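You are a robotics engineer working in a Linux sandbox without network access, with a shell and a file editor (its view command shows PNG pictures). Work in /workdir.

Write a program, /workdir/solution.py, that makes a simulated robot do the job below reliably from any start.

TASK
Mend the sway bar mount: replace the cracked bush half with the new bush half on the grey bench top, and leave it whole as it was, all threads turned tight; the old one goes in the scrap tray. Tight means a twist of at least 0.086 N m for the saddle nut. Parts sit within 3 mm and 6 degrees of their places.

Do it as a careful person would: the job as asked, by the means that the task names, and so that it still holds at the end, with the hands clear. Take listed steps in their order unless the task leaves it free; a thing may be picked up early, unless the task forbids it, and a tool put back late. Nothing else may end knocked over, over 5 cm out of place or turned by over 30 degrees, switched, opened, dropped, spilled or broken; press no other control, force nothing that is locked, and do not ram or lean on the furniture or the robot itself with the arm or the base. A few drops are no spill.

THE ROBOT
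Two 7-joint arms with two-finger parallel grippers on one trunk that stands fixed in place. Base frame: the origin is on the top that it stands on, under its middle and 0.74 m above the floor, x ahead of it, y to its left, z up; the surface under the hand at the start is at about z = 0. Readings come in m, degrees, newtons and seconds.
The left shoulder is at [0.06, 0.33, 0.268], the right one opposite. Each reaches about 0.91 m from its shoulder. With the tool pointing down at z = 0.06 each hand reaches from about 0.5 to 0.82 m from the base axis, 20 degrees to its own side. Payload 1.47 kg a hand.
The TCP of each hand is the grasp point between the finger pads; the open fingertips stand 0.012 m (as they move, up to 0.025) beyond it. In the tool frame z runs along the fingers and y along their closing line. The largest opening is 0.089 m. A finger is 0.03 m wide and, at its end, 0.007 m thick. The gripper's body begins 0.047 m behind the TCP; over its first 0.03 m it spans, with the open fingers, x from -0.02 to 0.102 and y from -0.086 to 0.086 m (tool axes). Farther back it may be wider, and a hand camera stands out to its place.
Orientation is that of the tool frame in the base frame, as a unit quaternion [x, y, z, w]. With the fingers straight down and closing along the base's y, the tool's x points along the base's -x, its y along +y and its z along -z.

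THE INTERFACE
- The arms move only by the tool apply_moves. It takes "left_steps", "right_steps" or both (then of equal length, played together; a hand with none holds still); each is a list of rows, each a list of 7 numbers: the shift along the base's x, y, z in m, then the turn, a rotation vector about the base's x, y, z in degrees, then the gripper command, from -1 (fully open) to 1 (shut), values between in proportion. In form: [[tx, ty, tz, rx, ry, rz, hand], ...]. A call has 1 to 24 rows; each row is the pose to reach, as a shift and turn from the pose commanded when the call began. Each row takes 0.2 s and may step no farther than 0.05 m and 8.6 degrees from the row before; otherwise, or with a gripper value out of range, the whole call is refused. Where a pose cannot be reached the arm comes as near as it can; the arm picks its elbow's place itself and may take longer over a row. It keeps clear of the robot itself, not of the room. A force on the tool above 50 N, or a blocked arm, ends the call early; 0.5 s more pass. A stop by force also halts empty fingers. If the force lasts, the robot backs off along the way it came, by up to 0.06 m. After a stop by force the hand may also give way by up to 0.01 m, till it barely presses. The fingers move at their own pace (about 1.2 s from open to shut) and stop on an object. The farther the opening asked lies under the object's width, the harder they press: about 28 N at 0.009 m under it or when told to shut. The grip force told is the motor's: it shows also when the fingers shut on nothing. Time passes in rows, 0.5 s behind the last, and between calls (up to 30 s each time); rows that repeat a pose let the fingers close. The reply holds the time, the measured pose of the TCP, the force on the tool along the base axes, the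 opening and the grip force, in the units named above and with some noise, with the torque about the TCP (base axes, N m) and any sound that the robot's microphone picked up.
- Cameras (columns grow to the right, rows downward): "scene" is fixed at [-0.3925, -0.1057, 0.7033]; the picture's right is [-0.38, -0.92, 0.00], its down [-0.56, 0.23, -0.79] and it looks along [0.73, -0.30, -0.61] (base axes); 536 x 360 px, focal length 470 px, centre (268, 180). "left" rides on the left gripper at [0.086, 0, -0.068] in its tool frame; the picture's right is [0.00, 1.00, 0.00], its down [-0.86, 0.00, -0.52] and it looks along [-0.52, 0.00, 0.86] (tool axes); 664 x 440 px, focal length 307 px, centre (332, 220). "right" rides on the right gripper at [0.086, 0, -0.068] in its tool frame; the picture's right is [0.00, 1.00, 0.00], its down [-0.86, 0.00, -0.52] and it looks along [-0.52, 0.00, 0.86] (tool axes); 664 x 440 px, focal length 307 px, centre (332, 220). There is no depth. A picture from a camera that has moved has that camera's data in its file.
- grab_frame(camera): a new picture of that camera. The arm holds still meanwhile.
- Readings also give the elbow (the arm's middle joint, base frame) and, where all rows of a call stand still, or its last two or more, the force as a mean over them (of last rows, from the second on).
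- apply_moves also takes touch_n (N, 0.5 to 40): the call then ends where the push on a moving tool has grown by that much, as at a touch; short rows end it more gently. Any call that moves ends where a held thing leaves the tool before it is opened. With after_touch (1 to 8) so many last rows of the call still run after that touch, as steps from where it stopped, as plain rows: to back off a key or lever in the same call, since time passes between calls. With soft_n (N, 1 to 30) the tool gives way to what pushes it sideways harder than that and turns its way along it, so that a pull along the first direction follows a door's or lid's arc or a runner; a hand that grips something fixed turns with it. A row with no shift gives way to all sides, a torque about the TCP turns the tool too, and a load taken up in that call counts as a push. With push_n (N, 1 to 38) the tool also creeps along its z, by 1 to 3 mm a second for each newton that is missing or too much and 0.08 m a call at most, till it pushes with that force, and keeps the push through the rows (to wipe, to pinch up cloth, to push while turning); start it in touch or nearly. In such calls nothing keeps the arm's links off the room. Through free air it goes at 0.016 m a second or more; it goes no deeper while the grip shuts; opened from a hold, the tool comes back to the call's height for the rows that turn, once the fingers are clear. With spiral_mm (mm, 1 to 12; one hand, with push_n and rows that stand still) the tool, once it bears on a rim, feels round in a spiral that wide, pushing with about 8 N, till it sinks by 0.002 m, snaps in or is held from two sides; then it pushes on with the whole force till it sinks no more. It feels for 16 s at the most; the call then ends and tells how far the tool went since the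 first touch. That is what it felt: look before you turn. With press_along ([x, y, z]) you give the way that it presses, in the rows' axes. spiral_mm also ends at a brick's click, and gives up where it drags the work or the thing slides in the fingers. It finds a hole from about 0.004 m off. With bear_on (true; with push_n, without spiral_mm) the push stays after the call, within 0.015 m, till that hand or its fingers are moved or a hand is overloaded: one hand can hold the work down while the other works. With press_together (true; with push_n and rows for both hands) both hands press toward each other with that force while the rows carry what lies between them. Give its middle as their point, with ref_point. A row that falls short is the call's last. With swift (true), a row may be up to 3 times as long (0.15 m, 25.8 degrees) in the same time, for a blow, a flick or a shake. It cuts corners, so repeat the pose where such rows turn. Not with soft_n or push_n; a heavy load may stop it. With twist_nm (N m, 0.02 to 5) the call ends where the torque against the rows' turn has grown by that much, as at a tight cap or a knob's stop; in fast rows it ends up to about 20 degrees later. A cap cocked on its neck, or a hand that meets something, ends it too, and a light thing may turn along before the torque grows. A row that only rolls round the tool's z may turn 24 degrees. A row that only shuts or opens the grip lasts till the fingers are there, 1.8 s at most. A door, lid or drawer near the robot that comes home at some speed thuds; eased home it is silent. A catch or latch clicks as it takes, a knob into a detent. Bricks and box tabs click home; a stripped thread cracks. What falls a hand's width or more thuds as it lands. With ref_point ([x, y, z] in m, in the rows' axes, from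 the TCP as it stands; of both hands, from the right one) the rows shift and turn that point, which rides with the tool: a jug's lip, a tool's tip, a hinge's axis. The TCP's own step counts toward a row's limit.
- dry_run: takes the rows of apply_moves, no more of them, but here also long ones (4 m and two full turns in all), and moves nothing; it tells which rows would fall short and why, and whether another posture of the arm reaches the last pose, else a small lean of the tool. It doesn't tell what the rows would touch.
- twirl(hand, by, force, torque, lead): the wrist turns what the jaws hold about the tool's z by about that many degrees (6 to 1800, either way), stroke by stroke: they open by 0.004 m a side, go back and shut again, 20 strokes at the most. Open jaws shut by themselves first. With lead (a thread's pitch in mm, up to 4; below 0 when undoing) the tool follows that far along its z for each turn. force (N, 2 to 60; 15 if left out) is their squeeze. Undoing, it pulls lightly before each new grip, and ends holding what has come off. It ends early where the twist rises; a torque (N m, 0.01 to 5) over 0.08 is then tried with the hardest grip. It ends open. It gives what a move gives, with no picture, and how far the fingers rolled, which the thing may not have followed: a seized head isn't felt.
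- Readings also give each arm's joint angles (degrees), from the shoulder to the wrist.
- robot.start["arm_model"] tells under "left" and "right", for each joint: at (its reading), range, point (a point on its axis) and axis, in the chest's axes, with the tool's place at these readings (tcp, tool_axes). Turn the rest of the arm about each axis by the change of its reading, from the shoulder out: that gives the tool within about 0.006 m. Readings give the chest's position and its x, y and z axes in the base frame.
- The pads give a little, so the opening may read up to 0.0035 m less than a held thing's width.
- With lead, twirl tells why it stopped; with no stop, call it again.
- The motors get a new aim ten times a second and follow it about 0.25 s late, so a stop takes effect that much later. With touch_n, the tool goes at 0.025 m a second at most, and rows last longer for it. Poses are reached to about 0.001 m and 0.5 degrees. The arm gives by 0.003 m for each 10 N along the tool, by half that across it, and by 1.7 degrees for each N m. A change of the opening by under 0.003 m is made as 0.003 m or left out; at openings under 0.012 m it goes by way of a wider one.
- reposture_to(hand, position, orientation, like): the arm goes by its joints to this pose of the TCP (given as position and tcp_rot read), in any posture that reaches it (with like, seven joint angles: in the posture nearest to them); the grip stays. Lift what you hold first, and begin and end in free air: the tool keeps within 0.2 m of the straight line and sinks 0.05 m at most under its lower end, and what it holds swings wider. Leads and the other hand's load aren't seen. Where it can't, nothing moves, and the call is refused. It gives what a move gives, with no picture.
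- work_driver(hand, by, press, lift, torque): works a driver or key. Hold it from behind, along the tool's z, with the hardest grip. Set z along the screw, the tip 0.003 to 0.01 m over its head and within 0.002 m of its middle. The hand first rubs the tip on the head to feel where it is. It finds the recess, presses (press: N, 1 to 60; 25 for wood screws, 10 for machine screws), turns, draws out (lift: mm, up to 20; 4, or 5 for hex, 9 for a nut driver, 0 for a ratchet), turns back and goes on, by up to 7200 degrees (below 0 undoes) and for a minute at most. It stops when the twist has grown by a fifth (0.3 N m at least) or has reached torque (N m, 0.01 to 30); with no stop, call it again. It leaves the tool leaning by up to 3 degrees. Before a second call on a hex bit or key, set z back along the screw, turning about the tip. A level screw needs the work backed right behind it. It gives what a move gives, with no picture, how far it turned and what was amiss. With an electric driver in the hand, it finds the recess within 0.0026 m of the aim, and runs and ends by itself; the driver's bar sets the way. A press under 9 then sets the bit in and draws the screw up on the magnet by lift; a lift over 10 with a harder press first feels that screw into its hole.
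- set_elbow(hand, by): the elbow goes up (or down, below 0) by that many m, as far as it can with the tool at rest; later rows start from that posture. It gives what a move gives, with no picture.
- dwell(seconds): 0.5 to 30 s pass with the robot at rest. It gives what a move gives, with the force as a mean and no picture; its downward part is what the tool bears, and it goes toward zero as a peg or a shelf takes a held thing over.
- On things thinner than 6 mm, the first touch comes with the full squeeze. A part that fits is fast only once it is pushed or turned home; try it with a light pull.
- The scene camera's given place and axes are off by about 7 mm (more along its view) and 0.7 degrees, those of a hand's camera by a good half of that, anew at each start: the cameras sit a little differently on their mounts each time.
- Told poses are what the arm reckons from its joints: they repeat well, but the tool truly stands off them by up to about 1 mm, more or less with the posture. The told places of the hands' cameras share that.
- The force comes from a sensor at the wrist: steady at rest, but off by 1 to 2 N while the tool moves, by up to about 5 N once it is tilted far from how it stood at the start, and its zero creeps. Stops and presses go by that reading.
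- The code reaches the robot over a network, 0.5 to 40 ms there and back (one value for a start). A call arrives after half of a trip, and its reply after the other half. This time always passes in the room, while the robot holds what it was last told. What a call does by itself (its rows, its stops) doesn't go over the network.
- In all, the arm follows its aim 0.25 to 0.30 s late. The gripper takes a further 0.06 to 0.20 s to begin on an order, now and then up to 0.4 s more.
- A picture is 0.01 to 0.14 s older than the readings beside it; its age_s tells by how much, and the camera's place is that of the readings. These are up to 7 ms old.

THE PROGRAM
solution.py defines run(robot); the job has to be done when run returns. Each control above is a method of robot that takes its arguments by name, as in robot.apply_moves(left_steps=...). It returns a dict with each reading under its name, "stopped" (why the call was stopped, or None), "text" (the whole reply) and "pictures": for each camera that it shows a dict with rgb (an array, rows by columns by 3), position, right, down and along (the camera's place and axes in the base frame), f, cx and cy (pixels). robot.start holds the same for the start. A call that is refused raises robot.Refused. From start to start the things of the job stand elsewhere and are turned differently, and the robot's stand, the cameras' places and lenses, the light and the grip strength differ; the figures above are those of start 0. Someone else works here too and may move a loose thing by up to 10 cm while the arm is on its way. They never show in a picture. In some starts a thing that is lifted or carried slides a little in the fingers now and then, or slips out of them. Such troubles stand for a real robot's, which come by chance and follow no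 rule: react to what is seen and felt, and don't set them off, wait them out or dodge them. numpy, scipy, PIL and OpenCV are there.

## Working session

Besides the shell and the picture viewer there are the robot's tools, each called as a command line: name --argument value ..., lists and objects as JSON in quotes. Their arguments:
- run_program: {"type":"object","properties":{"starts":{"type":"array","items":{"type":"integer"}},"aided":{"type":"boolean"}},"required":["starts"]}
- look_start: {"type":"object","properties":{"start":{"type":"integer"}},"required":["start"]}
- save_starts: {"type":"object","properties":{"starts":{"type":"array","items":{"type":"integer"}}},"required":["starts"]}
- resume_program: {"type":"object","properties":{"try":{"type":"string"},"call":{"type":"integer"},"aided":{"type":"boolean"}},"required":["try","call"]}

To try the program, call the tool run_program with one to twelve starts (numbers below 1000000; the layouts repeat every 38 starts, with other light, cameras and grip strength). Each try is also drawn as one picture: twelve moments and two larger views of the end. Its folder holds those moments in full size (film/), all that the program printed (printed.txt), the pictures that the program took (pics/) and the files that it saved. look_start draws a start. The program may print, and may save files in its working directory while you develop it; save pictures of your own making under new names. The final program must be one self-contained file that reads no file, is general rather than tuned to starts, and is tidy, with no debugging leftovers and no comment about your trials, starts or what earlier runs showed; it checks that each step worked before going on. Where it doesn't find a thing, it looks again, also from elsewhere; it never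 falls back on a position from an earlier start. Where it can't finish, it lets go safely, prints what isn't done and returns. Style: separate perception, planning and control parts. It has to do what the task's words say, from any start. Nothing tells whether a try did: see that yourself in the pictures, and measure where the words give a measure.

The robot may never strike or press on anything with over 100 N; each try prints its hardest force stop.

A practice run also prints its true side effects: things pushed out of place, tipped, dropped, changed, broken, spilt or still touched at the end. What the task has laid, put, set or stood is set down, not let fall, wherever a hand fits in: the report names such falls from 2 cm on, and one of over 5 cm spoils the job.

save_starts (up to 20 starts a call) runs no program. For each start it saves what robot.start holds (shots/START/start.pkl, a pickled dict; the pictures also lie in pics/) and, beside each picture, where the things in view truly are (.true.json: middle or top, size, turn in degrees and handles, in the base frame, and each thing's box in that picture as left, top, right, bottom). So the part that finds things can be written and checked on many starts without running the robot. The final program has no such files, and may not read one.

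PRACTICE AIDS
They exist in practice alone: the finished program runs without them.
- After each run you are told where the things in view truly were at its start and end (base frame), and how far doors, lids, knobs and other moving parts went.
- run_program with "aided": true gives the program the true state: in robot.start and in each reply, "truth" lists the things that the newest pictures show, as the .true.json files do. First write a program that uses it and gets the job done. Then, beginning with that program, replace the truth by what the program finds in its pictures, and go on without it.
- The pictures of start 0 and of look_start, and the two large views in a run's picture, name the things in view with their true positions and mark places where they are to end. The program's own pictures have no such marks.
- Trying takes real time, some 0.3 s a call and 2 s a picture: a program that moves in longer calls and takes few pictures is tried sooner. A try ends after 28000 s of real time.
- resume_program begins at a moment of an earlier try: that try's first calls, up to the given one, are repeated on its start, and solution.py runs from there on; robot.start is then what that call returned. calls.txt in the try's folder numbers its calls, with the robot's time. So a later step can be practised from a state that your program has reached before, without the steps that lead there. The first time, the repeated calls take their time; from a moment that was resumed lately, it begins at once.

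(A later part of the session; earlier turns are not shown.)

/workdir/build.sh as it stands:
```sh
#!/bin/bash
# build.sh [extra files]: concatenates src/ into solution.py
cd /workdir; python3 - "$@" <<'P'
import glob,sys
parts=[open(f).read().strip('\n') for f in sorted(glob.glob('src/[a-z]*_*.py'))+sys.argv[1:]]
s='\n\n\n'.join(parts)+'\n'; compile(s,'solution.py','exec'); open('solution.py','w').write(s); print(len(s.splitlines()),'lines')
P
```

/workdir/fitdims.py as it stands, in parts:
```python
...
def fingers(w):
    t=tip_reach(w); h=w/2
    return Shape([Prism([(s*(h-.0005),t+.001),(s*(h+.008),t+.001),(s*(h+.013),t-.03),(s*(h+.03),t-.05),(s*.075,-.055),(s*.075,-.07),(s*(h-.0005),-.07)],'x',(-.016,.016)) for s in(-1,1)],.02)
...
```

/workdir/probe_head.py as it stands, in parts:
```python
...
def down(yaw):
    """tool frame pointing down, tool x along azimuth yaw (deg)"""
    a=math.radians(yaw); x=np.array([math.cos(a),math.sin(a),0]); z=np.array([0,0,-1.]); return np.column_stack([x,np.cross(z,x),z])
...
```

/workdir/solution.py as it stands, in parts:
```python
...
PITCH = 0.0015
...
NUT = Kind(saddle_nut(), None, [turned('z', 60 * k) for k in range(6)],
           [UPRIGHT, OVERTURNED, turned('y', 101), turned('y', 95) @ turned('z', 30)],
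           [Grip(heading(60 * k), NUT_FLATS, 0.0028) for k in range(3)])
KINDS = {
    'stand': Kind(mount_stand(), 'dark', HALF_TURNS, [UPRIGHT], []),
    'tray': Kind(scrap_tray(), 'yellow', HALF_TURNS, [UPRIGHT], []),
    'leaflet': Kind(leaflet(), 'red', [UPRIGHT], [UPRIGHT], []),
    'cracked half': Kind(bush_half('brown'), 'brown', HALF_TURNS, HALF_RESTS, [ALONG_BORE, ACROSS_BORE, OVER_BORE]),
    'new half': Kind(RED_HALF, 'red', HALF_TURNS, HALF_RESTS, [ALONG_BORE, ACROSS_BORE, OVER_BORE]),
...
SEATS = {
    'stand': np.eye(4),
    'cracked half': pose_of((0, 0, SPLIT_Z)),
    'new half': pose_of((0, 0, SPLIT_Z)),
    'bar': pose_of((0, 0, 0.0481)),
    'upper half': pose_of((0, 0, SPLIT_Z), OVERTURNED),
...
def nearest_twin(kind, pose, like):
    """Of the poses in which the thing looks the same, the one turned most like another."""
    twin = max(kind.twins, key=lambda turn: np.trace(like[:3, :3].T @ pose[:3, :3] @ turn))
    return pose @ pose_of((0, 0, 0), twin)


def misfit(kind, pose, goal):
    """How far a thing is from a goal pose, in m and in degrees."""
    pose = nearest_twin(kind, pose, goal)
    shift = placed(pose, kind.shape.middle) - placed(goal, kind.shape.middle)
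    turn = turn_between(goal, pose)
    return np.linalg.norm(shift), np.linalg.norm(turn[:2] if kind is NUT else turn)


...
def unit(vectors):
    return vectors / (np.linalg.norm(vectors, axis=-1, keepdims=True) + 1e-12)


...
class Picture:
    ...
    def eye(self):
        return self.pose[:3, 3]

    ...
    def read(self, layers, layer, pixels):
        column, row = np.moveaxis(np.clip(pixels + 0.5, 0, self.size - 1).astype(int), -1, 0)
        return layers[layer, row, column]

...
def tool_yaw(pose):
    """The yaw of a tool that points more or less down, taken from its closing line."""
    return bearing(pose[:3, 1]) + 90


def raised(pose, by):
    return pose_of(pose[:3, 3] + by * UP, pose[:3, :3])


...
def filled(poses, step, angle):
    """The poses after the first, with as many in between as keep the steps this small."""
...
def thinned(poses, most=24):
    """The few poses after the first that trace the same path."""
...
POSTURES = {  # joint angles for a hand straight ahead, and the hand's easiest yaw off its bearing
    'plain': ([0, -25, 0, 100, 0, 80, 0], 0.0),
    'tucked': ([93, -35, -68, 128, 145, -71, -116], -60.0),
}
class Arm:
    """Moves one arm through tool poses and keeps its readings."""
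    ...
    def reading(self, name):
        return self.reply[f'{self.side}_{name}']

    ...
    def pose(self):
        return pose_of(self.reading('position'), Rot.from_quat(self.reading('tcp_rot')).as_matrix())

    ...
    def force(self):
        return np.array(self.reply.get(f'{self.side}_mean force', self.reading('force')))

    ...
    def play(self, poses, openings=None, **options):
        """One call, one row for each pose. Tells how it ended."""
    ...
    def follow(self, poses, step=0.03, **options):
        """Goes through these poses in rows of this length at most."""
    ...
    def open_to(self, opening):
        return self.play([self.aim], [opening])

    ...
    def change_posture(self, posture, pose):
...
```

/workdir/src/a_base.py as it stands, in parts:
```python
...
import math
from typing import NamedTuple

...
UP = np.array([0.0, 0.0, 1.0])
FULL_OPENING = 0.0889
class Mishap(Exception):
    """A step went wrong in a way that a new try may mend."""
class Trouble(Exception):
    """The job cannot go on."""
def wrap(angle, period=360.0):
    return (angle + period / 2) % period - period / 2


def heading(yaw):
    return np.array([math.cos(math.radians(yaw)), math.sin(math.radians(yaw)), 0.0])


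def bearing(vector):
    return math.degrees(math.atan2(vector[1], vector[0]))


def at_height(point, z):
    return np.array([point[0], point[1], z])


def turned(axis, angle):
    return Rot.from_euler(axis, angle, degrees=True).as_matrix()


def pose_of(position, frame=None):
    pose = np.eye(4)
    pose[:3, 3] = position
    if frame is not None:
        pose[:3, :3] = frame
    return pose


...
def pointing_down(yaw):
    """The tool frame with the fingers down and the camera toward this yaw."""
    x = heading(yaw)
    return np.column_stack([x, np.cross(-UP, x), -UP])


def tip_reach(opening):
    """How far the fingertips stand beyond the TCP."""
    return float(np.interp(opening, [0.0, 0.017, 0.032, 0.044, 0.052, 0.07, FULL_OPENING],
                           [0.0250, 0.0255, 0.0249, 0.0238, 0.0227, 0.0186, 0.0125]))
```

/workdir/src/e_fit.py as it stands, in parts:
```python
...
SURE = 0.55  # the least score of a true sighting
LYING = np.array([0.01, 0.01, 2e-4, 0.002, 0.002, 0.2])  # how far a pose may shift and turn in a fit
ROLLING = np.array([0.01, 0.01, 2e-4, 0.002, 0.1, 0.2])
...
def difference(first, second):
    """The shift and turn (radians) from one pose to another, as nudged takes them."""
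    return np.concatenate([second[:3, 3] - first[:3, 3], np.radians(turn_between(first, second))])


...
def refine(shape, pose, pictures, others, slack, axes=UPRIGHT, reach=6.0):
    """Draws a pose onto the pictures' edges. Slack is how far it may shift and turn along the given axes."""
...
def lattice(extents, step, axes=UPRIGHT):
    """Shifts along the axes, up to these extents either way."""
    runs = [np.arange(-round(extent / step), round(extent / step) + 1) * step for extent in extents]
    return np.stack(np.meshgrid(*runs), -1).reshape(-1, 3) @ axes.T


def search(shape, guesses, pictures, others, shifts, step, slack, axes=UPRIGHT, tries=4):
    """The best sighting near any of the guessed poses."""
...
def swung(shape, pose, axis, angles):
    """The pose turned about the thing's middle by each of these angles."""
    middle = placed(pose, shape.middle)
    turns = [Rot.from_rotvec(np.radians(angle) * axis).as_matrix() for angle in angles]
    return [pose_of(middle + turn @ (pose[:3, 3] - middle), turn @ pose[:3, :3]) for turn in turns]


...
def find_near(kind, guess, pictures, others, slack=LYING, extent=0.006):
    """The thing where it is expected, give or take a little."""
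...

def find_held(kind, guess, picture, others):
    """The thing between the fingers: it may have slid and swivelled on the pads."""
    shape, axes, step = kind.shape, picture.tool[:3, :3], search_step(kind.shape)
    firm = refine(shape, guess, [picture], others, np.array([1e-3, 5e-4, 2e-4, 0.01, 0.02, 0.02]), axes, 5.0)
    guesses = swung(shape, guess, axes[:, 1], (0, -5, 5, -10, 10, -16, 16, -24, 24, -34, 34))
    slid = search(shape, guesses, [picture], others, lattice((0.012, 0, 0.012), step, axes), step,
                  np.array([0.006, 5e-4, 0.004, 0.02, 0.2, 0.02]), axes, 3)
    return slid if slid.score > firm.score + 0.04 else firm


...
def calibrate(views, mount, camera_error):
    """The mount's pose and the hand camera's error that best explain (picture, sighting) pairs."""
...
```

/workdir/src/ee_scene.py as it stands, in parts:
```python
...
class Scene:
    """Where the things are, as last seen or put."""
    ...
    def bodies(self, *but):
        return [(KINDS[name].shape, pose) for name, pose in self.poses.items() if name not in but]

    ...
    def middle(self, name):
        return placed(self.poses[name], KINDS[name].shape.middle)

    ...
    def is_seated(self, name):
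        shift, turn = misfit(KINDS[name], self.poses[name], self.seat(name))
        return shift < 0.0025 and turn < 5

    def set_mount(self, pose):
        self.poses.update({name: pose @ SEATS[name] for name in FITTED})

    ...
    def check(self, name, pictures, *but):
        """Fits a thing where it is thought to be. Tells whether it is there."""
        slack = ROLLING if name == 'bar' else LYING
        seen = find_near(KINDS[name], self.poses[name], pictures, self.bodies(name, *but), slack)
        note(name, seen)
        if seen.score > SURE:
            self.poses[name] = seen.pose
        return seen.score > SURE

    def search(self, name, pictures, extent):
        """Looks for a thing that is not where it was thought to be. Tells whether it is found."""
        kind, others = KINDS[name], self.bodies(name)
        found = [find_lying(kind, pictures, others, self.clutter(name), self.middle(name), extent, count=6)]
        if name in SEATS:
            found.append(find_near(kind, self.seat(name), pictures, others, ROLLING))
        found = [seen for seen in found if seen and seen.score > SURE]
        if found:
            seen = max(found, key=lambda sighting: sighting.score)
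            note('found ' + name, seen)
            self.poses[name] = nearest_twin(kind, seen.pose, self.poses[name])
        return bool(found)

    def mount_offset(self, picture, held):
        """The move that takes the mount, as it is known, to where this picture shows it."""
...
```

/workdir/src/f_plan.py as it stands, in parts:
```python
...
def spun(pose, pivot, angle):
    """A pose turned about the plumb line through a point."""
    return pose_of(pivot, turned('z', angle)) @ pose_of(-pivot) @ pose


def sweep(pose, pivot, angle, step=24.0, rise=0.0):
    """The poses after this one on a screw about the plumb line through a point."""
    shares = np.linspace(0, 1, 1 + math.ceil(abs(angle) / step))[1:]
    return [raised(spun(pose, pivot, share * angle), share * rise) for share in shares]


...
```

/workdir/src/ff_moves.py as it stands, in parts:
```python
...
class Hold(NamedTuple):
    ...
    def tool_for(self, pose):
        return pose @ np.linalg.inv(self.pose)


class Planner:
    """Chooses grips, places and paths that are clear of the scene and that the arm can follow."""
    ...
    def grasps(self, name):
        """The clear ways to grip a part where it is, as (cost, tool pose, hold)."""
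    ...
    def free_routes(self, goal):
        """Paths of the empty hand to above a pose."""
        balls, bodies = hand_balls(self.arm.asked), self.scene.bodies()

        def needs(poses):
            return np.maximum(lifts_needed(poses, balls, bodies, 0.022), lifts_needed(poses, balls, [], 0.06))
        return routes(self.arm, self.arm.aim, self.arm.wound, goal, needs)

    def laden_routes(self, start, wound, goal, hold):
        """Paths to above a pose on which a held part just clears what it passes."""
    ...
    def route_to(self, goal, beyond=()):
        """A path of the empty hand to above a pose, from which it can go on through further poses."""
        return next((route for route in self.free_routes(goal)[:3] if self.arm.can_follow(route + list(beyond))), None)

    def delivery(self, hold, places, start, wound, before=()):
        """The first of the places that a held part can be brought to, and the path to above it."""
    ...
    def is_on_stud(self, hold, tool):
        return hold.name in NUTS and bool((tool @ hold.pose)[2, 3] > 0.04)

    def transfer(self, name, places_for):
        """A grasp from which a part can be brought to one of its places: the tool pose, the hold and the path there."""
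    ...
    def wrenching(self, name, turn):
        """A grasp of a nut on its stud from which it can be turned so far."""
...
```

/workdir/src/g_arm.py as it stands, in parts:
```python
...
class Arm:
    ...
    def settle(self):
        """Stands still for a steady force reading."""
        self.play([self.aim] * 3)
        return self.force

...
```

```bash
cd /workdir && python3 - <<'E'
p='src/e_fit.py'; s=open(p).read()
s=s.replace('''def find_held(''','''def find_on_stud(seat, pictures, others):
    """A nut at any height on its stud."""
    guesses = swung(NUT.shape, seat, UP, range(-30, 30, 10))
    shifts = lattice((0.001, 0.001, 0.005), 0.001) + 0.004 * UP
    slack = np.array([6e-4, 6e-4, 0.004, 0.002, 0.002, 0.2])
    return max((refine(NUT.shape, pose_of(at_height(seat[:3, 3], first.pose[2, 3]), first.pose[:3, :3]), pictures,
                       others, slack, reach=4.0)
                for first in [search(NUT.shape, guesses, pictures, others, shifts, 0.001, slack, tries=2)]),
               key=lambda sighting: sighting.score)


def find_held(''')
s=s.replace('''    return max((refine(NUT.shape, pose_of(at_height(seat[:3, 3], first.pose[2, 3]), first.pose[:3, :3]), pictures,
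                       others, slack, reach=4.0)
                for first in [search(NUT.shape, guesses, pictures, others, shifts, 0.001, slack, tries=2)]),
               key=lambda sighting: sighting.score)
''','''    rough = search(NUT.shape, guesses, pictures, others, shifts, 0.001, slack, tries=2).pose
    centred = pose_of(at_height(seat[:3, 3], rough[2, 3]), rough[:3, :3])
    return refine(NUT.shape, centred, pictures, others, slack, reach=4.0)
''')
open(p,'w').write(s)
p='src/ee_scene.py'; s=open(p).read()
s=s.replace('''        slack = ROLLING if name == 'bar' else LYING
        seen = find_near(KINDS[name], self.poses[name], pictures, self.bodies(name, *but), slack)
''','''        others = self.bodies(name, *but)
        if self.is_on_stud(name):
            seen = find_on_stud(self.seat(name), pictures, others)
        else:
            seen = find_near(KINDS[name], self.poses[name], pictures, others, ROLLING if name == 'bar' else LYING)
''')
s=s.replace('''        if name in SEATS:
''','''        if name in NUTS:
            found.append(find_on_stud(self.seat(name), pictures, others))
        elif name in SEATS:
''')
s=s.replace('''    def set_mount(''','''    def is_on_stud(self, name):
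        return name in NUTS and bool(np.linalg.norm((self.poses[name] - self.seat(name))[:2, 3]) < 0.003)

    def set_mount(''')
open(p,'w').write(s)
E
cat > src/h_hand.py <<'E'
# ---------------------------------------------------------------------------- control: handling parts

class Hand:
    """The working arm's skills: looking, taking, carrying and setting down."""

    def __init__(self, arm, scene):
        self.arm, self.scene = arm, scene
        self.planner = Planner(arm, scene)
        self.hold = None

    def look(self):
        return self.arm.picture(self.scene.camera_error)

    def expect(self, outcome, *wanted):
        if outcome == 'lost' and self.hold:
            self.scene.poses[self.hold.name] = self.arm.pose @ self.hold.pose
            self.hold = None
            raise Mishap('it left the fingers')
        if outcome not in (wanted or ['done']):
            raise Mishap(f'a move ended as {outcome}')
        return outcome

    def travel(self, route, step=0.045):
        self.expect(self.arm.follow(thinned([self.arm.aim] + route), step))

    def go_to(self, goal):
        """Brings the empty hand to a pose, or as far above it as the things there ask for."""
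        self.arm.asked = FULL_OPENING
        route = self.planner.route_to(goal)
        if route:
            self.travel(route)
        return bool(route)

    def view_over(self, point, z, strain=0.0, lean=0.0):
        yaw = bearing(point - self.arm.column) + POSTURES[self.arm.posture][1] + strain
        return pose_of(at_height(point, z), pointing_down(yaw) @ turned('y', lean))

    def take_posture(self, posture):
        """Changes the arm's posture high up and to the side, where nothing is in the way."""
        point = self.arm.column + 0.32 * heading(-30)
        hub = pose_of(at_height(point, 0.38), pointing_down(-30 + POSTURES[posture][1]))
        if self.arm.posture != posture and self.go_to(self.view_over(point, 0.38)):
            self.arm.change_posture(posture, hub)
        note('posture', self.arm.posture, self.arm.reading('joint angles'))

    def withdraw(self):
        self.travel(self.planner.free_routes(self.arm.aim)[0][:1], 0.015)

    def locate(self, name):
        """Sees where a thing is: from here if it can, else from above and from farther off."""
        pictures = [self.look()]
        if self.scene.check(name, pictures):
            return
        centre = self.scene.middle(name)
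        for z, strain, extent in ((0.2, 0, 0.13), (0.2, 70, 0.13), (0.26, -70, 0.2), (0.34, 30, 0.35), (0.34, -30, 0.45)):
            if self.go_to(self.view_over(centre, z, strain)):
                pictures = pictures[-2:] + [self.look()]
                if self.scene.search(name, pictures, extent):
                    return
        raise Trouble(f'the {name} is nowhere to be seen')

    def reach_for(self, name, choose):
        """Grips a part, seen afresh from above, as a planning function chooses. Tells whether there is a way."""
        for _ in range(4):
            self.arm.asked = FULL_OPENING
            plan = choose()
            if not plan:
                return False
            _, hold, route = plan
            self.travel(route)
            before = self.scene.poses[name]
            self.locate(name)
            shift, turn = misfit(KINDS[name], self.scene.poses[name], before)
            if shift < 0.005 and turn < 6 and np.linalg.norm(difference(self.arm.aim, route[-1])) < 0.01:
                self.close_on(hold.tool_for(nearest_twin(KINDS[name], self.scene.poses[name], before)), hold)
                return True
        raise Mishap(f'the {name} is never where it was')

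    def close_on(self, tool, hold):
        upward = unit(UP - tool[:3, 1] * tool[2, 1])
        above = pose_of(tool[:3, 3] + upward * (self.arm.aim[2, 3] - tool[2, 3]), tool[:3, :3])
        self.arm.asked = hold.gape
        self.expect(self.arm.play(filled([self.arm.aim, above], 0.02, 8.0) + [above] * 4))
        self.expect(self.arm.follow([tool], 0.004, touch_n=6), 'done', 'touch')
        if self.arm.aim[2, 3] - tool[2, 3] > 0.003:
            raise Mishap(f'the fingers met something on their way to the {hold.name}')
        self.arm.open_to(0)
        note('grip', hold.name, self.arm.opening, self.arm.force, self.arm.wound, 1000 * difference(tool, self.arm.pose)[:3])
        if not self.fits(hold.grip):
            raise Mishap(f'the fingers did not close on the {hold.name} as they should')
        part = tool @ hold.pose
        part[:3, 3] += tool[:3, 1] * (tool[:3, 1] @ (self.arm.pose - tool)[:3, 3])
        self.hold = hold._replace(pose=np.linalg.inv(pose_of(self.arm.pose[:3, 3], tool[:3, :3])) @ part)

    def fits(self, grip):
        return -0.005 < self.arm.opening - grip.width < 0.1 * grip.width

    def see_hold(self):
        """Sees how the part lies in the fingers. Gives the picture."""
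        name, picture = self.hold.name, self.look()
        seen = find_held(KINDS[name], picture.tool @ self.hold.pose, picture, self.scene.bodies(name))
        note('held', name, seen, 1000 * difference(self.hold.pose, np.linalg.inv(picture.tool) @ seen.pose))
        if self.arm.opening < 0.008:
            self.expect('lost')
        if seen.score > SURE - 0.1:
            self.hold = self.hold._replace(pose=np.linalg.inv(picture.tool) @ seen.pose)
        self.scene.poses[name] = picture.tool @ self.hold.pose
        return picture

    def carry(self, places_for):
        """Carries the held part to above one of its places. Gives the part's pose there, or None if there is no way."""
        plan = self.planner.delivery(self.hold, places_for(self.hold), self.arm.aim, self.arm.wound)
        if not plan:
            return None
        place, route = plan
        self.travel(route[:1], 0.008)
        self.travel(route, 0.02)
        return place @ self.hold.pose

    def lower(self, goal):
        """Lowers the held part toward a pose till it bears on something. Gives how far above that pose it is."""
        tool = self.hold.tool_for(goal)
        above = raised(tool, max(self.arm.aim[2, 3] - tool[2, 3], 0))
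        self.expect(self.arm.play(filled([self.arm.aim, above], 0.01, 4.0) + [above]))
        self.expect(self.arm.follow([raised(tool, -0.008)], 0.002, touch_n=4), 'touch')
        note('lower', self.hold.name, 1000 * difference(tool, self.arm.pose)[:3], self.arm.force)
        return self.arm.pose[2, 3] - tool[2, 3]

    def let_go(self, pose):
        """Opens the fingers on a part that rests at about this pose, and sees where it is."""
        hold, self.hold = self.hold, None
        self.scene.poses[hold.name] = pose
        self.arm.open_to(hold.gape)
        self.withdraw()
        self.locate(hold.name)

    def set_aside(self):
        """Lays the held part on a free spot of the bench."""
        goal = self.carry(self.planner.on_bench)
        if goal is None:
            raise Trouble(f'there is no place to lay the {self.hold.name}')
        self.see_hold()
        if self.lower(goal) > 0.005:
            raise Mishap('something lies on that spot')
        self.let_go(goal)

    def take(self, name, places_for):
        """Takes a part so that it can go to one of its places, if need be by way of the bench or another posture."""
        for _ in range(5):
            if self.hold or self.reach_for(name, lambda: self.planner.transfer(name, places_for)):
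                return
            if self.reach_for(name, lambda: self.planner.transfer(name, self.planner.on_bench)):
                self.set_aside()
                if self.planner.transfer(name, places_for):
                    continue
            self.take_posture('plain' if self.arm.posture == 'tucked' else 'tucked')
        raise Trouble(f'the {name} is out of reach')

    def bring(self, name, places_for):
        """Brings a part to above one of its places. Gives its pose there."""
        self.take(name, places_for)
        goal = self.carry(places_for)
        if goal is None:
            self.set_aside()
            raise Mishap(f'the {name} needs another grip')
        return goal

    def aim_at_seat(self, goal):
        """The seated pose of the held part, as a fresh picture of part and mount gives it."""
        name = self.hold.name
        offset = self.scene.mount_offset(self.see_hold(), name)
        note('offset', 1000 * difference(goal, offset @ goal))
        return offset @ goal

    def recover(self):
        """After a mishap: gets clear, and keeps what is still held."""
        if self.hold and self.fits(self.hold.grip):
            start = self.arm.aim
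            self.travel(self.planner.laden_routes(start, self.arm.wound, start, self.hold)[0][:1], 0.008)
        else:
            self.hold = None
            self.arm.open_to(min(FULL_OPENING, max(self.arm.asked, self.arm.opening + 0.012)))
            self.withdraw()
E
cat > src/i_job.py <<'E'
# ---------------------------------------------------------------------------- control: the job

TIGHTEN_TO = 0.17  # N m, twice the least twist asked for
STROKE_RISE = PITCH * STROKE / 360
SURVEY = [  # rounds of views: azimuth and distance from the arm's column, and the hand's lean
    [(62, 0.33, 25), (25, 0.33, 25), (-20, 0.33, 25)],
    [(0, 0.25, 0), (45, 0.25, 0), (85, 0.26, 15), (-50, 0.3, 20)],
    [(-30, 0.42, 35), (15, 0.42, 35), (55, 0.45, 20)],
]
CLOSE_VIEWS = [(0.22, 0, 15), (0.14, -65, 0), (0.14, 0, 0), (0.14, 65, 0), (0.18, 30, -12)]  # height, strain, lean


class Job:
    def __init__(self, robot):
        self.arm, self.idle = Arm(robot, 'right'), Arm(robot, 'left')
        self.scene = Scene([np.zeros(3), self.arm.column, self.idle.column])
        self.hand = Hand(self.arm, self.scene)
        self.planner = self.hand.planner

    def steps(self):
        """What is to be done, in its order."""
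        steps = [('find the things', self.survey), ('measure the mount', self.measure)]
        steps += [(f'take the {name} off', partial(self.take_off, name)) for name in NUTS + ['clamp', 'upper half', 'bar']]
        steps += [('lay the cracked half in the tray', self.scrap)]
        steps += [(f'fit the {name}', partial(self.fit, name)) for name in ('new half', 'bar', 'upper half', 'clamp')]
        steps += [(f'tighten the {name}', partial(self.screw_on, name)) for name in NUTS]
        return steps + [('check the mount', self.inspect)]

    def attempt(self, step):
        for _ in range(8):
            try:
                return step()
            except Mishap as mishap:
                note('MISHAP', mishap)
                last = mishap
                self.hand.recover()
        raise Trouble(last)

    def park_idle_arm(self, azimuth):
        """Draws the idle hand in, high up, and swings it round its column."""
        idle, start = self.idle, self.idle.aim
        first = bearing(start[:3, 3] - idle.column)
        high = raised(start, 0.42 - start[2, 3])
        drawn = pose_of(idle.column + 0.25 * heading(first) + 0.42 * UP, start[:3, :3])
        idle.follow([high, drawn] + (sweep(drawn, idle.column, azimuth - first, 8.0) if azimuth else []), 0.045)

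    def survey(self):
        self.park_idle_arm(None)
        self.hand.travel([raised(self.arm.aim, max(0.38 - self.arm.aim[2, 3], 0))])
        pictures = []
        for views in SURVEY:
            self.scene.poses = {}
            for azimuth, radius, lean in views:
                if self.hand.go_to(self.hand.view_over(self.arm.column + radius * heading(azimuth), 0.38, 0, lean)):
                    pictures.append(self.hand.look())
            missing = self.scene.survey(pictures, self.arm.column + 0.28 * heading(30), 0.55)
            if not missing:
                return
        if missing != ['leaflet']:
            raise Trouble(f'the {missing[-1]} is nowhere to be seen')

    def measure(self):
        mount = self.scene.middle('stand')
        if np.linalg.norm((mount - self.idle.column)[:2]) < 0.45:
            self.park_idle_arm(bearing(mount - self.idle.column) + 200)
        self.hand.take_posture('tucked' if np.linalg.norm((mount - self.arm.column)[:2]) < 0.3 else 'plain')
        pictures = []
        for z, strain, lean in CLOSE_VIEWS:
            if self.hand.go_to(self.hand.view_over(mount, z, strain, lean)):
                pictures.append(self.hand.look())
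        if not self.scene.calibrate(pictures):
            raise Mishap('the mount does not show well enough')
        note('mount at', self.scene.poses['stand'][:3, 3], bearing(self.scene.poses['stand'][:, 0]), 1000 * difference(np.eye(4), self.scene.camera_error))

    def take_off(self, name):
        hand = self.hand
        if self.scene.is_on_stud(name) and not hand.hold:
            self.unscrew(name)
        hand.take(name, self.planner.on_bench)
        hand.set_aside()

    def scrap(self):
        hand = self.hand
        goal = hand.bring('cracked half', self.planner.in_tray)
        before, picture = self.scene.poses['tray'], hand.see_hold()
        if not self.scene.check('tray', [picture]) or misfit(KINDS['tray'], self.scene.poses['tray'], before)[0] > 0.012:
            hand.set_aside()
            hand.locate('tray')
            raise Mishap('the tray has moved')
        if hand.lower(goal) > 0.006:
            raise Mishap('the cracked half does not reach the floor of the tray')
        hand.let_go(goal)

    def fit(self, name):
        hand = self.hand
        goal = hand.bring(name, self.planner.on_seat)
        for x, y in ((0, 0), (0, 0), (0, 1), (0, -1), (1, 0), (-1, 0)):
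            seat = hand.aim_at_seat(goal)
            gap = hand.lower(seat @ pose_of((0.0009 * x, 0.0009 * y, 0)))
            if gap < 0.002:
                hand.let_go(seat)
                if not self.scene.is_seated(name):
                    raise Mishap(f'the {name} does not sit right')
                return
            hand.travel([raised(self.arm.aim, 0.004)])
        raise Mishap(f'the {name} does not go home')

    def roll(self, angle, step=24.0):
        """The poses of a turn of the hand about its own axis, anticlockwise as seen from above."""
        shares = np.linspace(0, 1, 1 + math.ceil(abs(angle) / step))[1:]
        return [self.arm.aim @ pose_of((0, 0, 0), turned('z', -share * angle)) for share in shares]

    def regrip(self, start):
        """Opens the fingers on a nut, rolls them back to a pose and shuts them again."""
        hold, aim = self.hand.hold, self.arm.aim
        angle = wrap(tool_yaw(start) - tool_yaw(aim))
        over = start @ pose_of((0, 0, 0), turned('z', angle))
        back = [over @ pose_of((0, 0, 0), turned('z', -share * angle)) for share in np.linspace(0, 1, 7)]
        poses = [aim] + filled([aim, over], 0.01, 6.0) + back[1:] + [start] * 5
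        self.hand.expect(self.arm.play(poses, [hold.gape] * (len(poses) - 3) + [0] * 3))
        if not self.hand.fits(hold.grip):
            self.hand.hold = None
            raise Mishap('the fingers lost the flats of the nut')

    def comes_free(self):
        """Pulls lightly on the held nut. Tells whether it follows."""
        before, aim = self.arm.force[2], self.arm.aim
        self.hand.expect(self.arm.play([raised(aim, 0.003)] * 5))
        note('pull', before, self.arm.force[2])
        return abs(self.arm.force[2] - before) < 3.0

    def unscrew(self, name):
        hand = self.hand
        if not hand.reach_for(name, lambda: self.planner.wrenching(name, STROKE)):
            hand.take_posture('plain' if self.arm.posture == 'tucked' else 'tucked')
            raise Mishap(f'the {name} is out of reach')
        start = self.arm.aim
        for _ in range(24):
            start = raised(start, STROKE_RISE)
            turn = self.roll(STROKE)
            hand.expect(self.arm.play(turn + [raised(turn[-1], STROKE_RISE)] * 4))
            self.scene.poses[name] = self.arm.aim @ hand.hold.pose
            if self.comes_free():
                return
            self.regrip(start)
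        hand.hold = None
        raise Mishap(f'the {name} does not come off')

    def screw_on(self, name):
        hand, arm = self.hand, self.arm
        goal = hand.bring(name, self.planner.on_seat)
        seat = hand.aim_at_seat(goal)
        axis = seat[:3, 3]
        rise = hand.lower(seat)
        if not 0.005 < rise < 0.012:
            raise Mishap(f'the {name} missed its stud')
        start = raised(arm.aim, -0.0008)
        hand.expect(arm.play([start] + sweep(start, axis, -STROKE, 8.0, -STROKE_RISE) + [raised(spun(start, axis, -STROKE), -STROKE_RISE)] * 3))
        if self.comes_free():
            raise Mishap(f'the {name} did not take the thread')
        rise -= STROKE_RISE
        grip = hand.hold.grip
        top = axis + (NUT.shape.middle[2] - grip.depth + tip_reach(grip.width)) * UP
        upright = pose_of(top, pointing_down(tool_yaw(start)))
        for _ in range(30):
            self.regrip(raised(upright, rise))
            rest = arm.twist
            turn = self.roll(-STROKE, 24.0 if rise > 0.002 else 6.0)
            outcome = hand.expect(arm.play(turn + [turn[-1]], twist_nm=0.06), 'done', 'twist')
            note('stroke', outcome, rise * 1000, arm.twist, arm.force)
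            if outcome == 'twist':
                break
            rise = max(rise - STROKE_RISE, 0)
        if wrap(tool_yaw(arm.aim) - tool_yaw(upright)) < 25 - STROKE:
            self.regrip(spun(arm.aim, axis, 60))
        twists = [0, 0]
        for _ in range(20):
            hand.expect(arm.play(self.roll(-1.2) * 2))
            twists.append(arm.twist - rest)
            if min(twists[-2:]) > TIGHTEN_TO - 0.02:
                break
        note('twists', np.array(twists))
        hand.let_go(seat)
        if min(twists[-2:]) < TIGHTEN_TO - 0.02 or not self.scene.is_seated(name):
            raise Trouble(f'the {name} is not tight')

    def inspect(self):
        self.hand.go_to(self.hand.view_over(self.scene.middle('stand'), 0.2))
        picture = self.hand.look()
        for name in ['clamp', 'upper half', 'bar'] + NUTS:
            self.scene.check(name, [picture])


def run(robot):
    job = Job(robot)
    steps = job.steps()
    for index, (words, step) in enumerate(steps):
        note('STEP', words, job.arm.reply['clock'])
        try:
            job.attempt(step)
        except (Trouble, Mishap) as trouble:
            print(f'Stopped: {trouble}. Not done: ' + '; '.join(words for words, _ in steps[index:]) + '.')
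            return
    print('The mount is mended.')
E
sed -i 's/^from typing import NamedTuple/from functools import partial\nfrom typing import NamedTuple/' src/a_base.py
cat > devnote.py <<'E'
import time as _time
_LOG=open('log.txt','w'); _T0=_time.time()
def note(*items):
    out=[]
    for i in items:
        if isinstance(i,Sighting): i='%s y%.1f t%.1f e%.2f c%.2f n%d s%.2f'%(i.pose[:3,3].round(4),bearing(i.pose[:,0]),math.degrees(math.acos(np.clip(i.pose[2,2],-1,1))),i.edges,i.colour,i.count,i.score)
        elif isinstance(i,np.ndarray): i=i.round(4 if np.abs(i).max()<.6 else 1).tolist()
        elif isinstance(i,float): i=round(i,4)
        out.append(str(i))
    print(' '.join(out),file=_LOG,flush=True)
    if items[0] in ('MISHAP',): print(' '.join(out))
_play=Arm.play
def _logged(self,*a,**k):
    o=_play(self,*a,**k)
    if o not in ('done','touch','twist'): note('!!',o,self.reply['stopped'],[v for key,v in self.reply.items() if 'reach' in key])
    for key in self.reply:
        if 'sound' in key or 'heard' in key: note('sound',self.reply[key])
    return o
Arm.play=_logged
_can=Arm.can_follow
def _canlog(self,poses):
    poses=list(poses); ok=_can(self,poses)
    if not ok: note('no:',poses[-1][:3,3],round(self.strain(poses[-1])))
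    return ok
Arm.can_follow=_canlog
_pic=Arm.picture
def _piclog(self,*a,**k):
    p=_pic(self,*a,**k); note('pic t=%.1f real=%.0f'%(self.reply['clock'],_time.time()-_T0)); return p
Arm.picture=_piclog
E
./build.sh devnote.py && python3 -m pyflakes solution.py 2>&1 | head
```

```text
1748 lines
python3.13: No module named pyflakes
```

run_program --starts '[0]'

```text
start 0: the program ran to its end; ended at 582 s after 344 calls; force stops 0; side effects: bm lower is still touched; picture: runs/017_start0/film.png
truly, at the start (base frame, m): bush half middle [0.204, -0.476, 0.014], turned 85.0 degrees; bar stub middle [0.212, -0.255, 0.048], turned -45.0 degrees; bush half middle [0.212, -0.255, 0.063], turned -45.0 degrees; saddle clamp middle [0.212, -0.255, 0.066], turned -45.0 degrees; saddle nut middle [0.165, -0.208, 0.061], turned -45.0 degrees; saddle nut middle [0.259, -0.301, 0.061], turned -45.0 degrees; cracked bush half middle [0.212, -0.255, 0.034], turned -45.0 degrees; tray top [0.422, -0.352, 0.004], turned 152.0 degrees; leaflet middle [0.404, -0.029, 0.133], turned -42.0 degrees; scrap tray middle [0.422, -0.352, 0.015], turned 152.0 degrees
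truly, at the end (base frame, m): 
MISHAP the fingers did not close on the new half as they should
MISHAP the fingers did not close on the new half as they should
MISHAP the fingers did not close on the new half as they should
MISHAP the fingers did not close on the new half as they should
MISHAP the fingers did not close on the new half as they should
MISHAP the fingers did not close on the new half as they should
MISHAP the fingers did not close on the new half as they should
MISHAP the fingers did not close on the new half as they should
Stopped: the fingers did not close on the new half as they should. Not done: fit the new half; fit the bar; fit the upper half; fit the clamp; tighten the first nut; tighten the second nut; check the mount.
```

```bash
cd /workdir; ls runs/017_start0; grep -v '^pull' runs/017_start0/log.txt | cut -c1-170 | head -120; grep '^pull' runs/017_start0/log.txt | awk '{printf "%.1f ", $3-$2}'
```

```text
calls.txt
film
film.png
log.txt
pics
printed.txt
solution.py
STEP find the things 0.0
pic t=11.6 real=8
pic t=14.0 real=10
pic t=16.8 real=13
mount [ 0.2075 -0.2569  0.0005] y135.3 t0.0 e0.60 c0.88 n3329 s0.69
leaflet [ 0.3988 -0.0336  0.0023] y-42.2 t0.1 e0.72 c0.83 n584 s0.76
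tray [ 0.4166 -0.3517 -0.    ] y148.7 t0.0 e0.65 c0.86 n302 s0.72
new half [ 0.1977 -0.4746  0.0287] y84.8 t0.0 e0.59 c0.75 n377 s0.64
STEP measure the mount 16.8
posture tucked [75.5, -29.8, -71.8, 94.8, 151.6, -94.8, -86.1]
pic t=37.0 real=35
pic t=40.4 real=38
pic t=43.0 real=40
pic t=45.6 real=42
pic t=47.4 real=44
view [ 2.071e-01 -2.506e-01  2.000e-04] y-44.7 t0.2 e0.81 c0.84 n861 s0.82
view [ 0.2141 -0.2492  0.0011] y-44.9 t0.4 e0.78 c0.97 n1080 s0.84
view [ 0.2124 -0.2541 -0.0009] y-45.2 t0.3 e0.81 c0.96 n822 s0.86
view [ 0.2122 -0.2552  0.0009] y-45.4 t0.1 e0.73 c0.97 n1050 s0.81
view [ 0.2129 -0.2556  0.0009] y-45.1 t0.4 e0.80 c0.95 n1002 s0.85
view [ 0.2124 -0.2551  0.0004] y-44.8 t0.1 e0.81 c0.84 n861 s0.82
view [ 2.125e-01 -2.549e-01  1.000e-04] y-44.9 t0.4 e0.78 c0.97 n1080 s0.84
view [ 0.2123 -0.2545 -0.0008] y-44.9 t0.2 e0.82 c0.96 n823 s0.87
view [ 2.122e-01 -2.549e-01 -2.000e-04] y-44.9 t0.1 e0.73 c0.97 n1050 s0.81
view [ 2.126e-01 -2.552e-01 -1.000e-04] y-44.8 t0.3 e0.80 c0.95 n1002 s0.85
mount at [0.2124, -0.2549, -0.0002] -44.8408 [0.9, -5.1, -2.2, 5.6, 0.2, 0.2]
STEP take the first nut off 47.4
pic t=53.4 real=51
first nut [ 0.1657 -0.2086  0.0542] y-44.5 t0.0 e0.77 c0.77 n126 s0.77
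grip first nut 0.0171 [0.25, 0.18, 0.1] -63.5018 [0.0943, -0.5259, -0.2562]
pic t=189.1 real=220
held first nut [ 0.2178 -0.1505  0.0137] y40.4 t0.3 e0.82 c0.82 n76 s0.82 [-8.3, 0.0, 7.7, 1.9, 7.6, -0.3]
lower first nut [0.4, -0.2, -7.5] [-0.1, 0.1, 0.2]
pic t=196.2 real=229
first nut [ 0.2322 -0.1488 -0.    ] y44.0 t0.0 e0.51 c0.51 n127 s0.51
pic t=197.6 real=231
found first nut [ 0.2348 -0.1476 -0.    ] y41.3 t0.0 e0.82 c0.82 n228 s0.82
STEP take the second nut off 197.6
pic t=206.7 real=241
second nut [ 0.2591 -0.3012  0.0536] y-46.6 t0.0 e0.75 c0.75 n127 s0.75
grip second nut 0.0171 [0.6, -1.0, 0.1] -84.9134 [0.1136, -0.2384, -0.3461]
pic t=344.3 real=408
held second nut [ 0.3202 -0.2425  0.0106] y40.5 t7.0 e0.79 c0.79 n75 s0.79 [1.6, 0.0, -0.3, 2.1, 115.8, -4.0]
lower second nut [0.3, 0.1, 1.2] [0.0, 0.0, 0.3]
pic t=350.3 real=415
second nut [ 0.319  -0.2407  0.    ] y40.2 t0.0 e0.79 c0.79 n127 s0.79
STEP take the clamp off 350.3
pic t=356.5 real=421
clamp [ 0.2122 -0.2543  0.0488] y-44.5 t0.0 e0.84 c0.99 n262 s0.89
grip clamp 0.0692 [-0.0, 0.1, 0.9] 79.0054 [-0.8, -0.6, 0.7]
pic t=371.9 real=439
held clamp [ 0.2567 -0.4041  0.0106] y160.2 t0.4 e0.83 c1.00 n279 s0.88 [-0.3, -0.0, -0.3, 7.2, 4.4, 0.7]
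lower clamp [-0.5471, 0.026, 0.2308] [0.2, 0.1, -2.4]
pic t=377.8 real=446
clamp [ 0.2566 -0.4043  0.    ] y160.4 t0.0 e0.84 c0.99 n309 s0.89
STEP take the upper half off 377.8
pic t=385.2 real=452
upper half [ 0.2127 -0.2543  0.0484] y135.5 t180.0 e0.79 c0.97 n146 s0.85
grip upper half 0.058 [0.09, 0.17, 0.56] 79.0689 [0.542, -0.229, -0.0105]
pic t=396.2 real=466
held upper half [ 0.3017 -0.1636  0.0404] y59.8 t179.6 e0.82 c0.96 n141 s0.87 [-0.7, 0.0, 0.2, 1.4, 10.9, -0.5]
lower upper half [0.1611, 0.0243, 0.1993] [-0.3, -0.5, 0.6]
pic t=406.2 real=478
upper half [ 3.034e-01 -1.645e-01 -1.000e-04] y60.0 t180.0 e0.77 c0.98 n177 s0.84
STEP take the bar off 406.2
no: [0.1674, -0.0599, 0.062] 12
no: [0.1674, -0.0599, 0.062] 12
no: [-0.0726, -0.1499, 0.062] -6
no: [-0.0726, -0.1499, 0.062] -6
pic t=410.2 real=485
bar [ 0.2121 -0.2546  0.0478] y-44.6 t2.8 e0.81 c1.00 n172 s0.87
grip bar 0.0608 [-0.1, -0.2, 2.2] -10.3959 [-0.3651, -0.023, 0.297]
no: [0.1669, -0.0596, 0.0623] 12
no: [0.1669, -0.0596, 0.0623] 12
no: [0.1219, -0.0895, 0.0623] -36
no: [0.1219, -0.0895, 0.0623] -36
no: [-0.073, -0.1498, 0.0623] -6
no: [-0.073, -0.1498, 0.0623] -6
no: [0.1369, -0.0146, 0.0623] 4
no: [0.1369, -0.0146, 0.0623] 4
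pic t=424.1 real=510
held bar [-0.0278 -0.1797  0.0325] y60.4 t0.3 e0.77 c0.99 n182 s0.84 [0.1, -0.2, 0.2, -5.9, -2.7, -5.2]
lower bar [0.2663, -0.4371, 0.4861] [0.2, -0.1, -3.2]
pic t=429.5 real=518
bar [-0.0275 -0.1792  0.0227] y60.2 t0.8 e0.74 c1.00 n188 s0.83
STEP lay the cracked half in the tray 429.5
pic t=434.5 real=523
cracked half [ 0.212  -0.2548  0.0485] y-44.6 t0.0 e0.85 c1.00 n144 s0.90
grip cracked half 0.0437 [0.05, 0.04, 0.5] -10.938 [-0.3552, 0.0329, 0.2915]
pic t=446.5 real=541
held cracked half [ 0.4158 -0.3511  0.0688] y-60.2 t0.5 e0.83 c0.96 n140 s0.87 [-0.5, 0.1, -0.1, 0.7, 1.7, -2.2]
tray [ 0.423  -0.3506 -0.    ] y151.8 t0.0 e0.70 c0.94 n68 s0.78
lower cracked half [-0.5867, 0.3201, -0.1628] [-0.1, -0.2, 1.1]
pic t=455.3 real=556
cracked half [ 0.4163 -0.3518  0.0327] y-60.4 t0.0 e0.89 c0.96 n100 s0.91
STEP fit the new half 455.3
pic t=457.8 real=558
new half [ 0.2034 -0.4764  0.0285] y85.0 t0.0 e0.81 c1.00 n175 s0.87
pic t=459.6 real=560
new half [ 0.2036 -0.4764  0.0284] y84.9 t0.0 e0.82 c1.00 n173 s0.88
grip new half 0.0305 [-0.2, 0.2, 2.4] 10.4386 [0.7, -0.1, 0.8]
MISHAP the fingers did not close on the new half as they should
pic t=470.9 real=574
new half [ 0.2048 -0.4773  0.0283] y83.8 t0.1 e0.82 c1.00 n173 s0.88
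grip new half 0.0305 [-0.2, 0.2, 3.7] 9.2903 [0.9, -0.5, 0.8]
MISHAP the fingers did not close on the new half as they should
pic t=484.4 real=592
new half [ 0.197  -0.4737  0.0283] y85.2 t0.1 e0.07 c0.33 n173 s0.15
pic t=485.8 real=594
found new half [ 0.1584 -0.479   0.0218] y-78.7 t90.0 e0.83 c1.00 n287 s0.89
pic t=491.2 real=601
new half [ 0.1584 -0.4787  0.0216] y101.2 t90.0 e0.81 c1.00 n183 s0.87
grip new half 0.0456 [-0.6, 0.8, 6.9] -56.4508 [0.8, -0.7, 2.2]
MISHAP the fingers did not close on the new half as they should
pic t=504.5 real=617
new half [ 0.1674 -0.472   0.0217] y97.3 t90.0 e0.09 c0.55 n185 s0.25
pic t=506.9 real=620
found new half [ 0.214  -0.4674  0.0285] y114.0 t0.0 e0.80 c0.98 n420 s0.86
pic t=512.4 real=627
new half [ 0.214  -0.4677  0.0283] y114.0 t0.0 e0.81 c1.00 n173 s0.87
-9.7 -10.2 -9.8 -10.2 -9.6 -10.5 -10.3 -10.4 -10.3 -9.5 -10.6 -9.4 -9.4 -9.3 -0.1 -10.1 -10.3 -10.4 -6.8 -10.5 -9.8 -9.8 -9.6 -9.4 -9.9 -9.6 -9.9 -9.7 -6.7 -0.7 
```

```bash
cd /workdir && sed -n '20,32p' runs/017_start0/calls.txt | tr '\n' ';'; sed -n '44,58p' runs/017_start0/calls.txt | tr '\n' ';'; ls runs/017_start0/pics | grep png | tr '\n' ' '; tail -22 runs/017_start0/log.txt | grep grip
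```

```text
20 40.4 s apply_moves;21 40.5 s grab_frame;22 40.6 s dry_run;23 43.0 s apply_moves;24 43.1 s grab_frame;25 43.2 s dry_run;26 45.6 s apply_moves;27 45.6 s grab_frame;28 45.8 s dry_run;29 47.4 s apply_moves;30 47.4 s grab_frame;31 50.4 s dry_run;32 53.4 s apply_moves;44 80.5 s apply_moves;45 85.3 s apply_moves;46 87.7 s apply_moves;47 89.3 s apply_moves;48 94.0 s apply_moves;49 96.3 s apply_moves;50 97.9 s apply_moves;51 102.4 s apply_moves;52 104.8 s apply_moves;53 106.4 s apply_moves;54 111.3 s apply_moves;55 113.7 s apply_moves;56 115.2 s apply_moves;57 119.9 s apply_moves;58 122.3 s apply_moves;000_left.png 000_right.png 000_scene.png 007_right.png 011_right.png 014_right.png 022_right.png 026_right.png 029_right.png 033_right.png 036_right.png 040_right.png 106_right.png 112_right.png 115_right.png 120_right.png 179_right.png 184_right.png 189_right.png 197_right.png 203_right.png 208_right.png 216_right.png 222_right.png 230_right.png 247_right.png 252_right.png 256_right.png 264_right.png 269_right.png 273_right.png 277_right.png 287_right.png 296_right.png 299_right.png 304_right.png 313_right.png 316_right.png 320_right.png 330_right.png 334_right.png 343_right.png 346_right.png 351_right.png 360_right.png 364_right.png 373_right.png 376_right.png 381_right.png grip new half 0.0305 [-0.1, 0.3, 2.3] 54.0925 [0.6, -0.2, 0.7]
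grip new half 0.0305 [0.0, 0.3, 1.6] 62.6369 [0.4, -0.1, 0.8]
grip new half 0.0305 [-0.2, 0.2, 2.1] 75.0303 [0.3, 0.5, 1.0]
```

View /workdir/runs/017_start0/film.png

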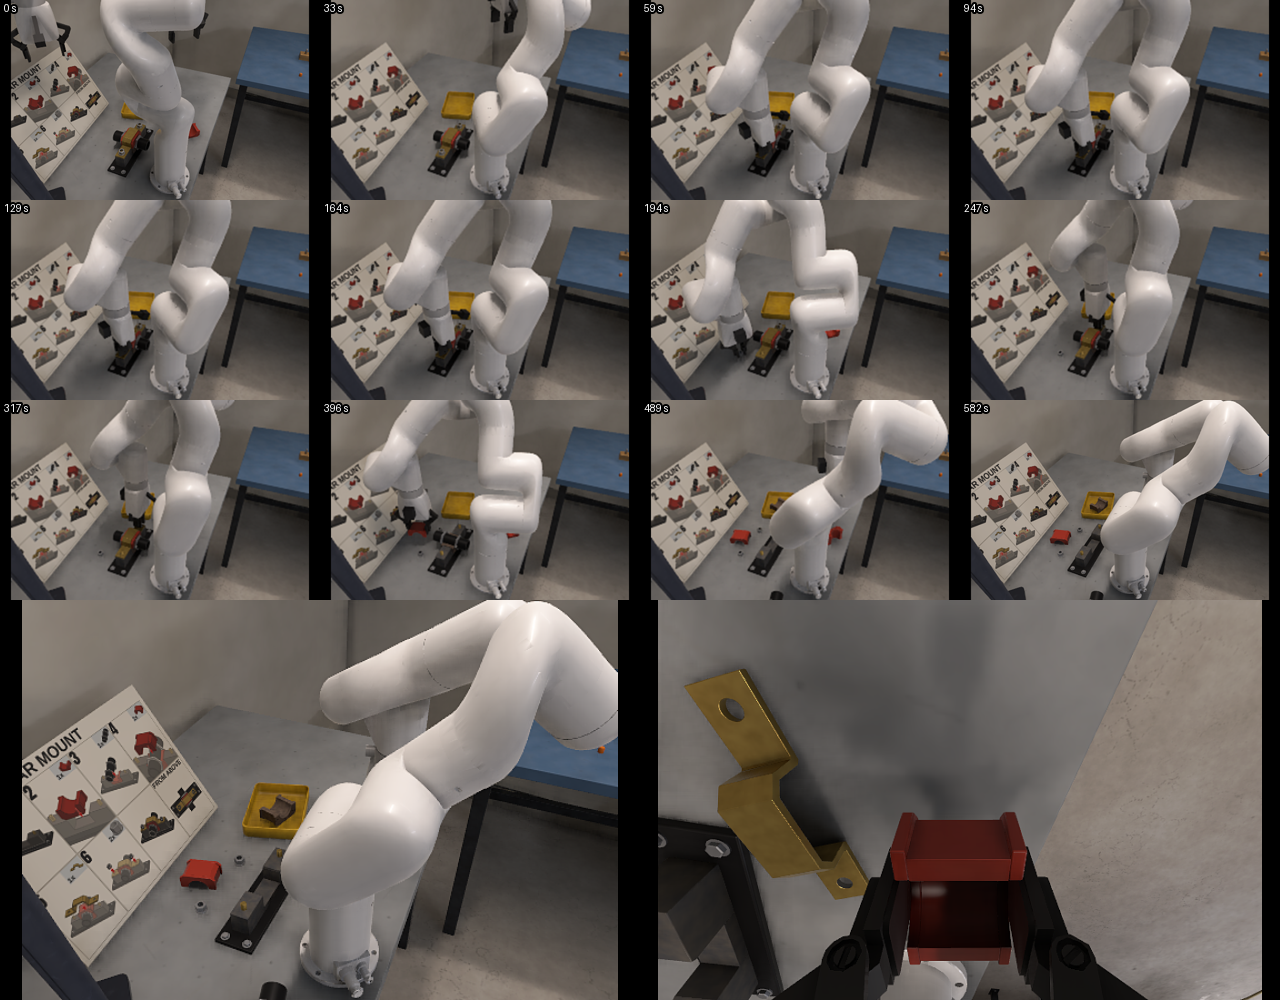

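```bash
cd /workdir && python3 - <<'E'
import cv2,numpy as np
def c(n,box,s=3):
    im=cv2.imread(f'runs/017_start0/pics/{n}_right.png'); im=(255*(im/255)**(1/1.6)).astype('u1')
    x,y=box; return cv2.resize(im[y:y+150,x:x+180],None,fx=s*.7,fy=s*.7,interpolation=cv2.INTER_CUBIC)
cv2.imwrite('/tmp/v.png',np.vstack([np.hstack([c('256',(242,160)),c('264',(242,220)),c('277',(242,150))]),np.hstack([c('304',(242,150)),c('203',(242,230)),c('106',(242,230))])]))
E
```

```text
(no output)
```

View /tmp/v.png

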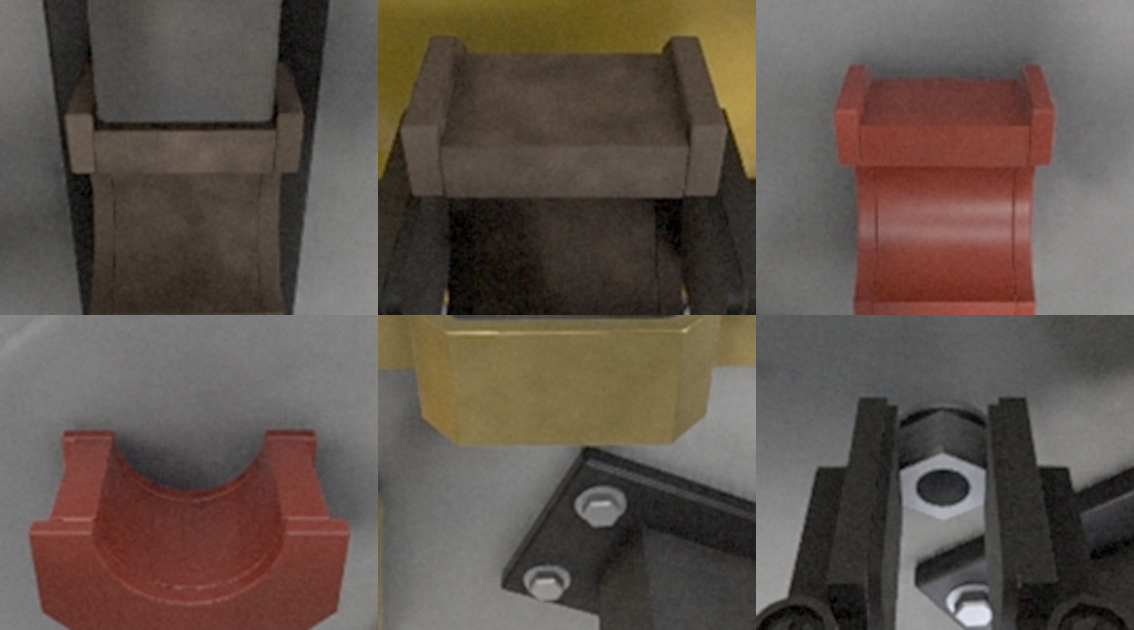

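```bash
cd /workdir && cat > exp1.py <<'E'
def run(robot):
    job=Job(robot); job.survey(); job.measure()
    hand,arm=job.hand,job.arm
    name='new half'
    for dz,ask in ((0.003,0),(0.0015,0),(0,0),(0,0.037),(-0.001,0)):
        arm.asked=FULL_OPENING
        cost,tool,hold=job.planner.grasps(name)[0]
        hand.go_to(tool); hand.locate(name)
        tool=raised(hold.tool_for(job.scene.poses[name]),dz)
        arm.open_to(hold.gape)
        arm.follow([raised(tool,.03)]); o=arm.follow([tool],0.004,touch_n=6)
        arm.open_to(ask); print(dz,ask,o,hold.grip.width,'op',arm.opening,arm.reading('finger_force'),arm.force,arm.pose[:3,3].round(4),tool[:3,3].round(4))
        hand.look(); arm.settle(); print('   later',arm.opening,arm.force)
        arm.follow([raised(tool,.01)],.003); print('   lifted',arm.opening,arm.force); hand.look()
        arm.follow([tool],.003)
        arm.open_to(hold.gape); hand.withdraw()
E
./build.sh devnote.py exp1.py
```

```text
1766 lines
```

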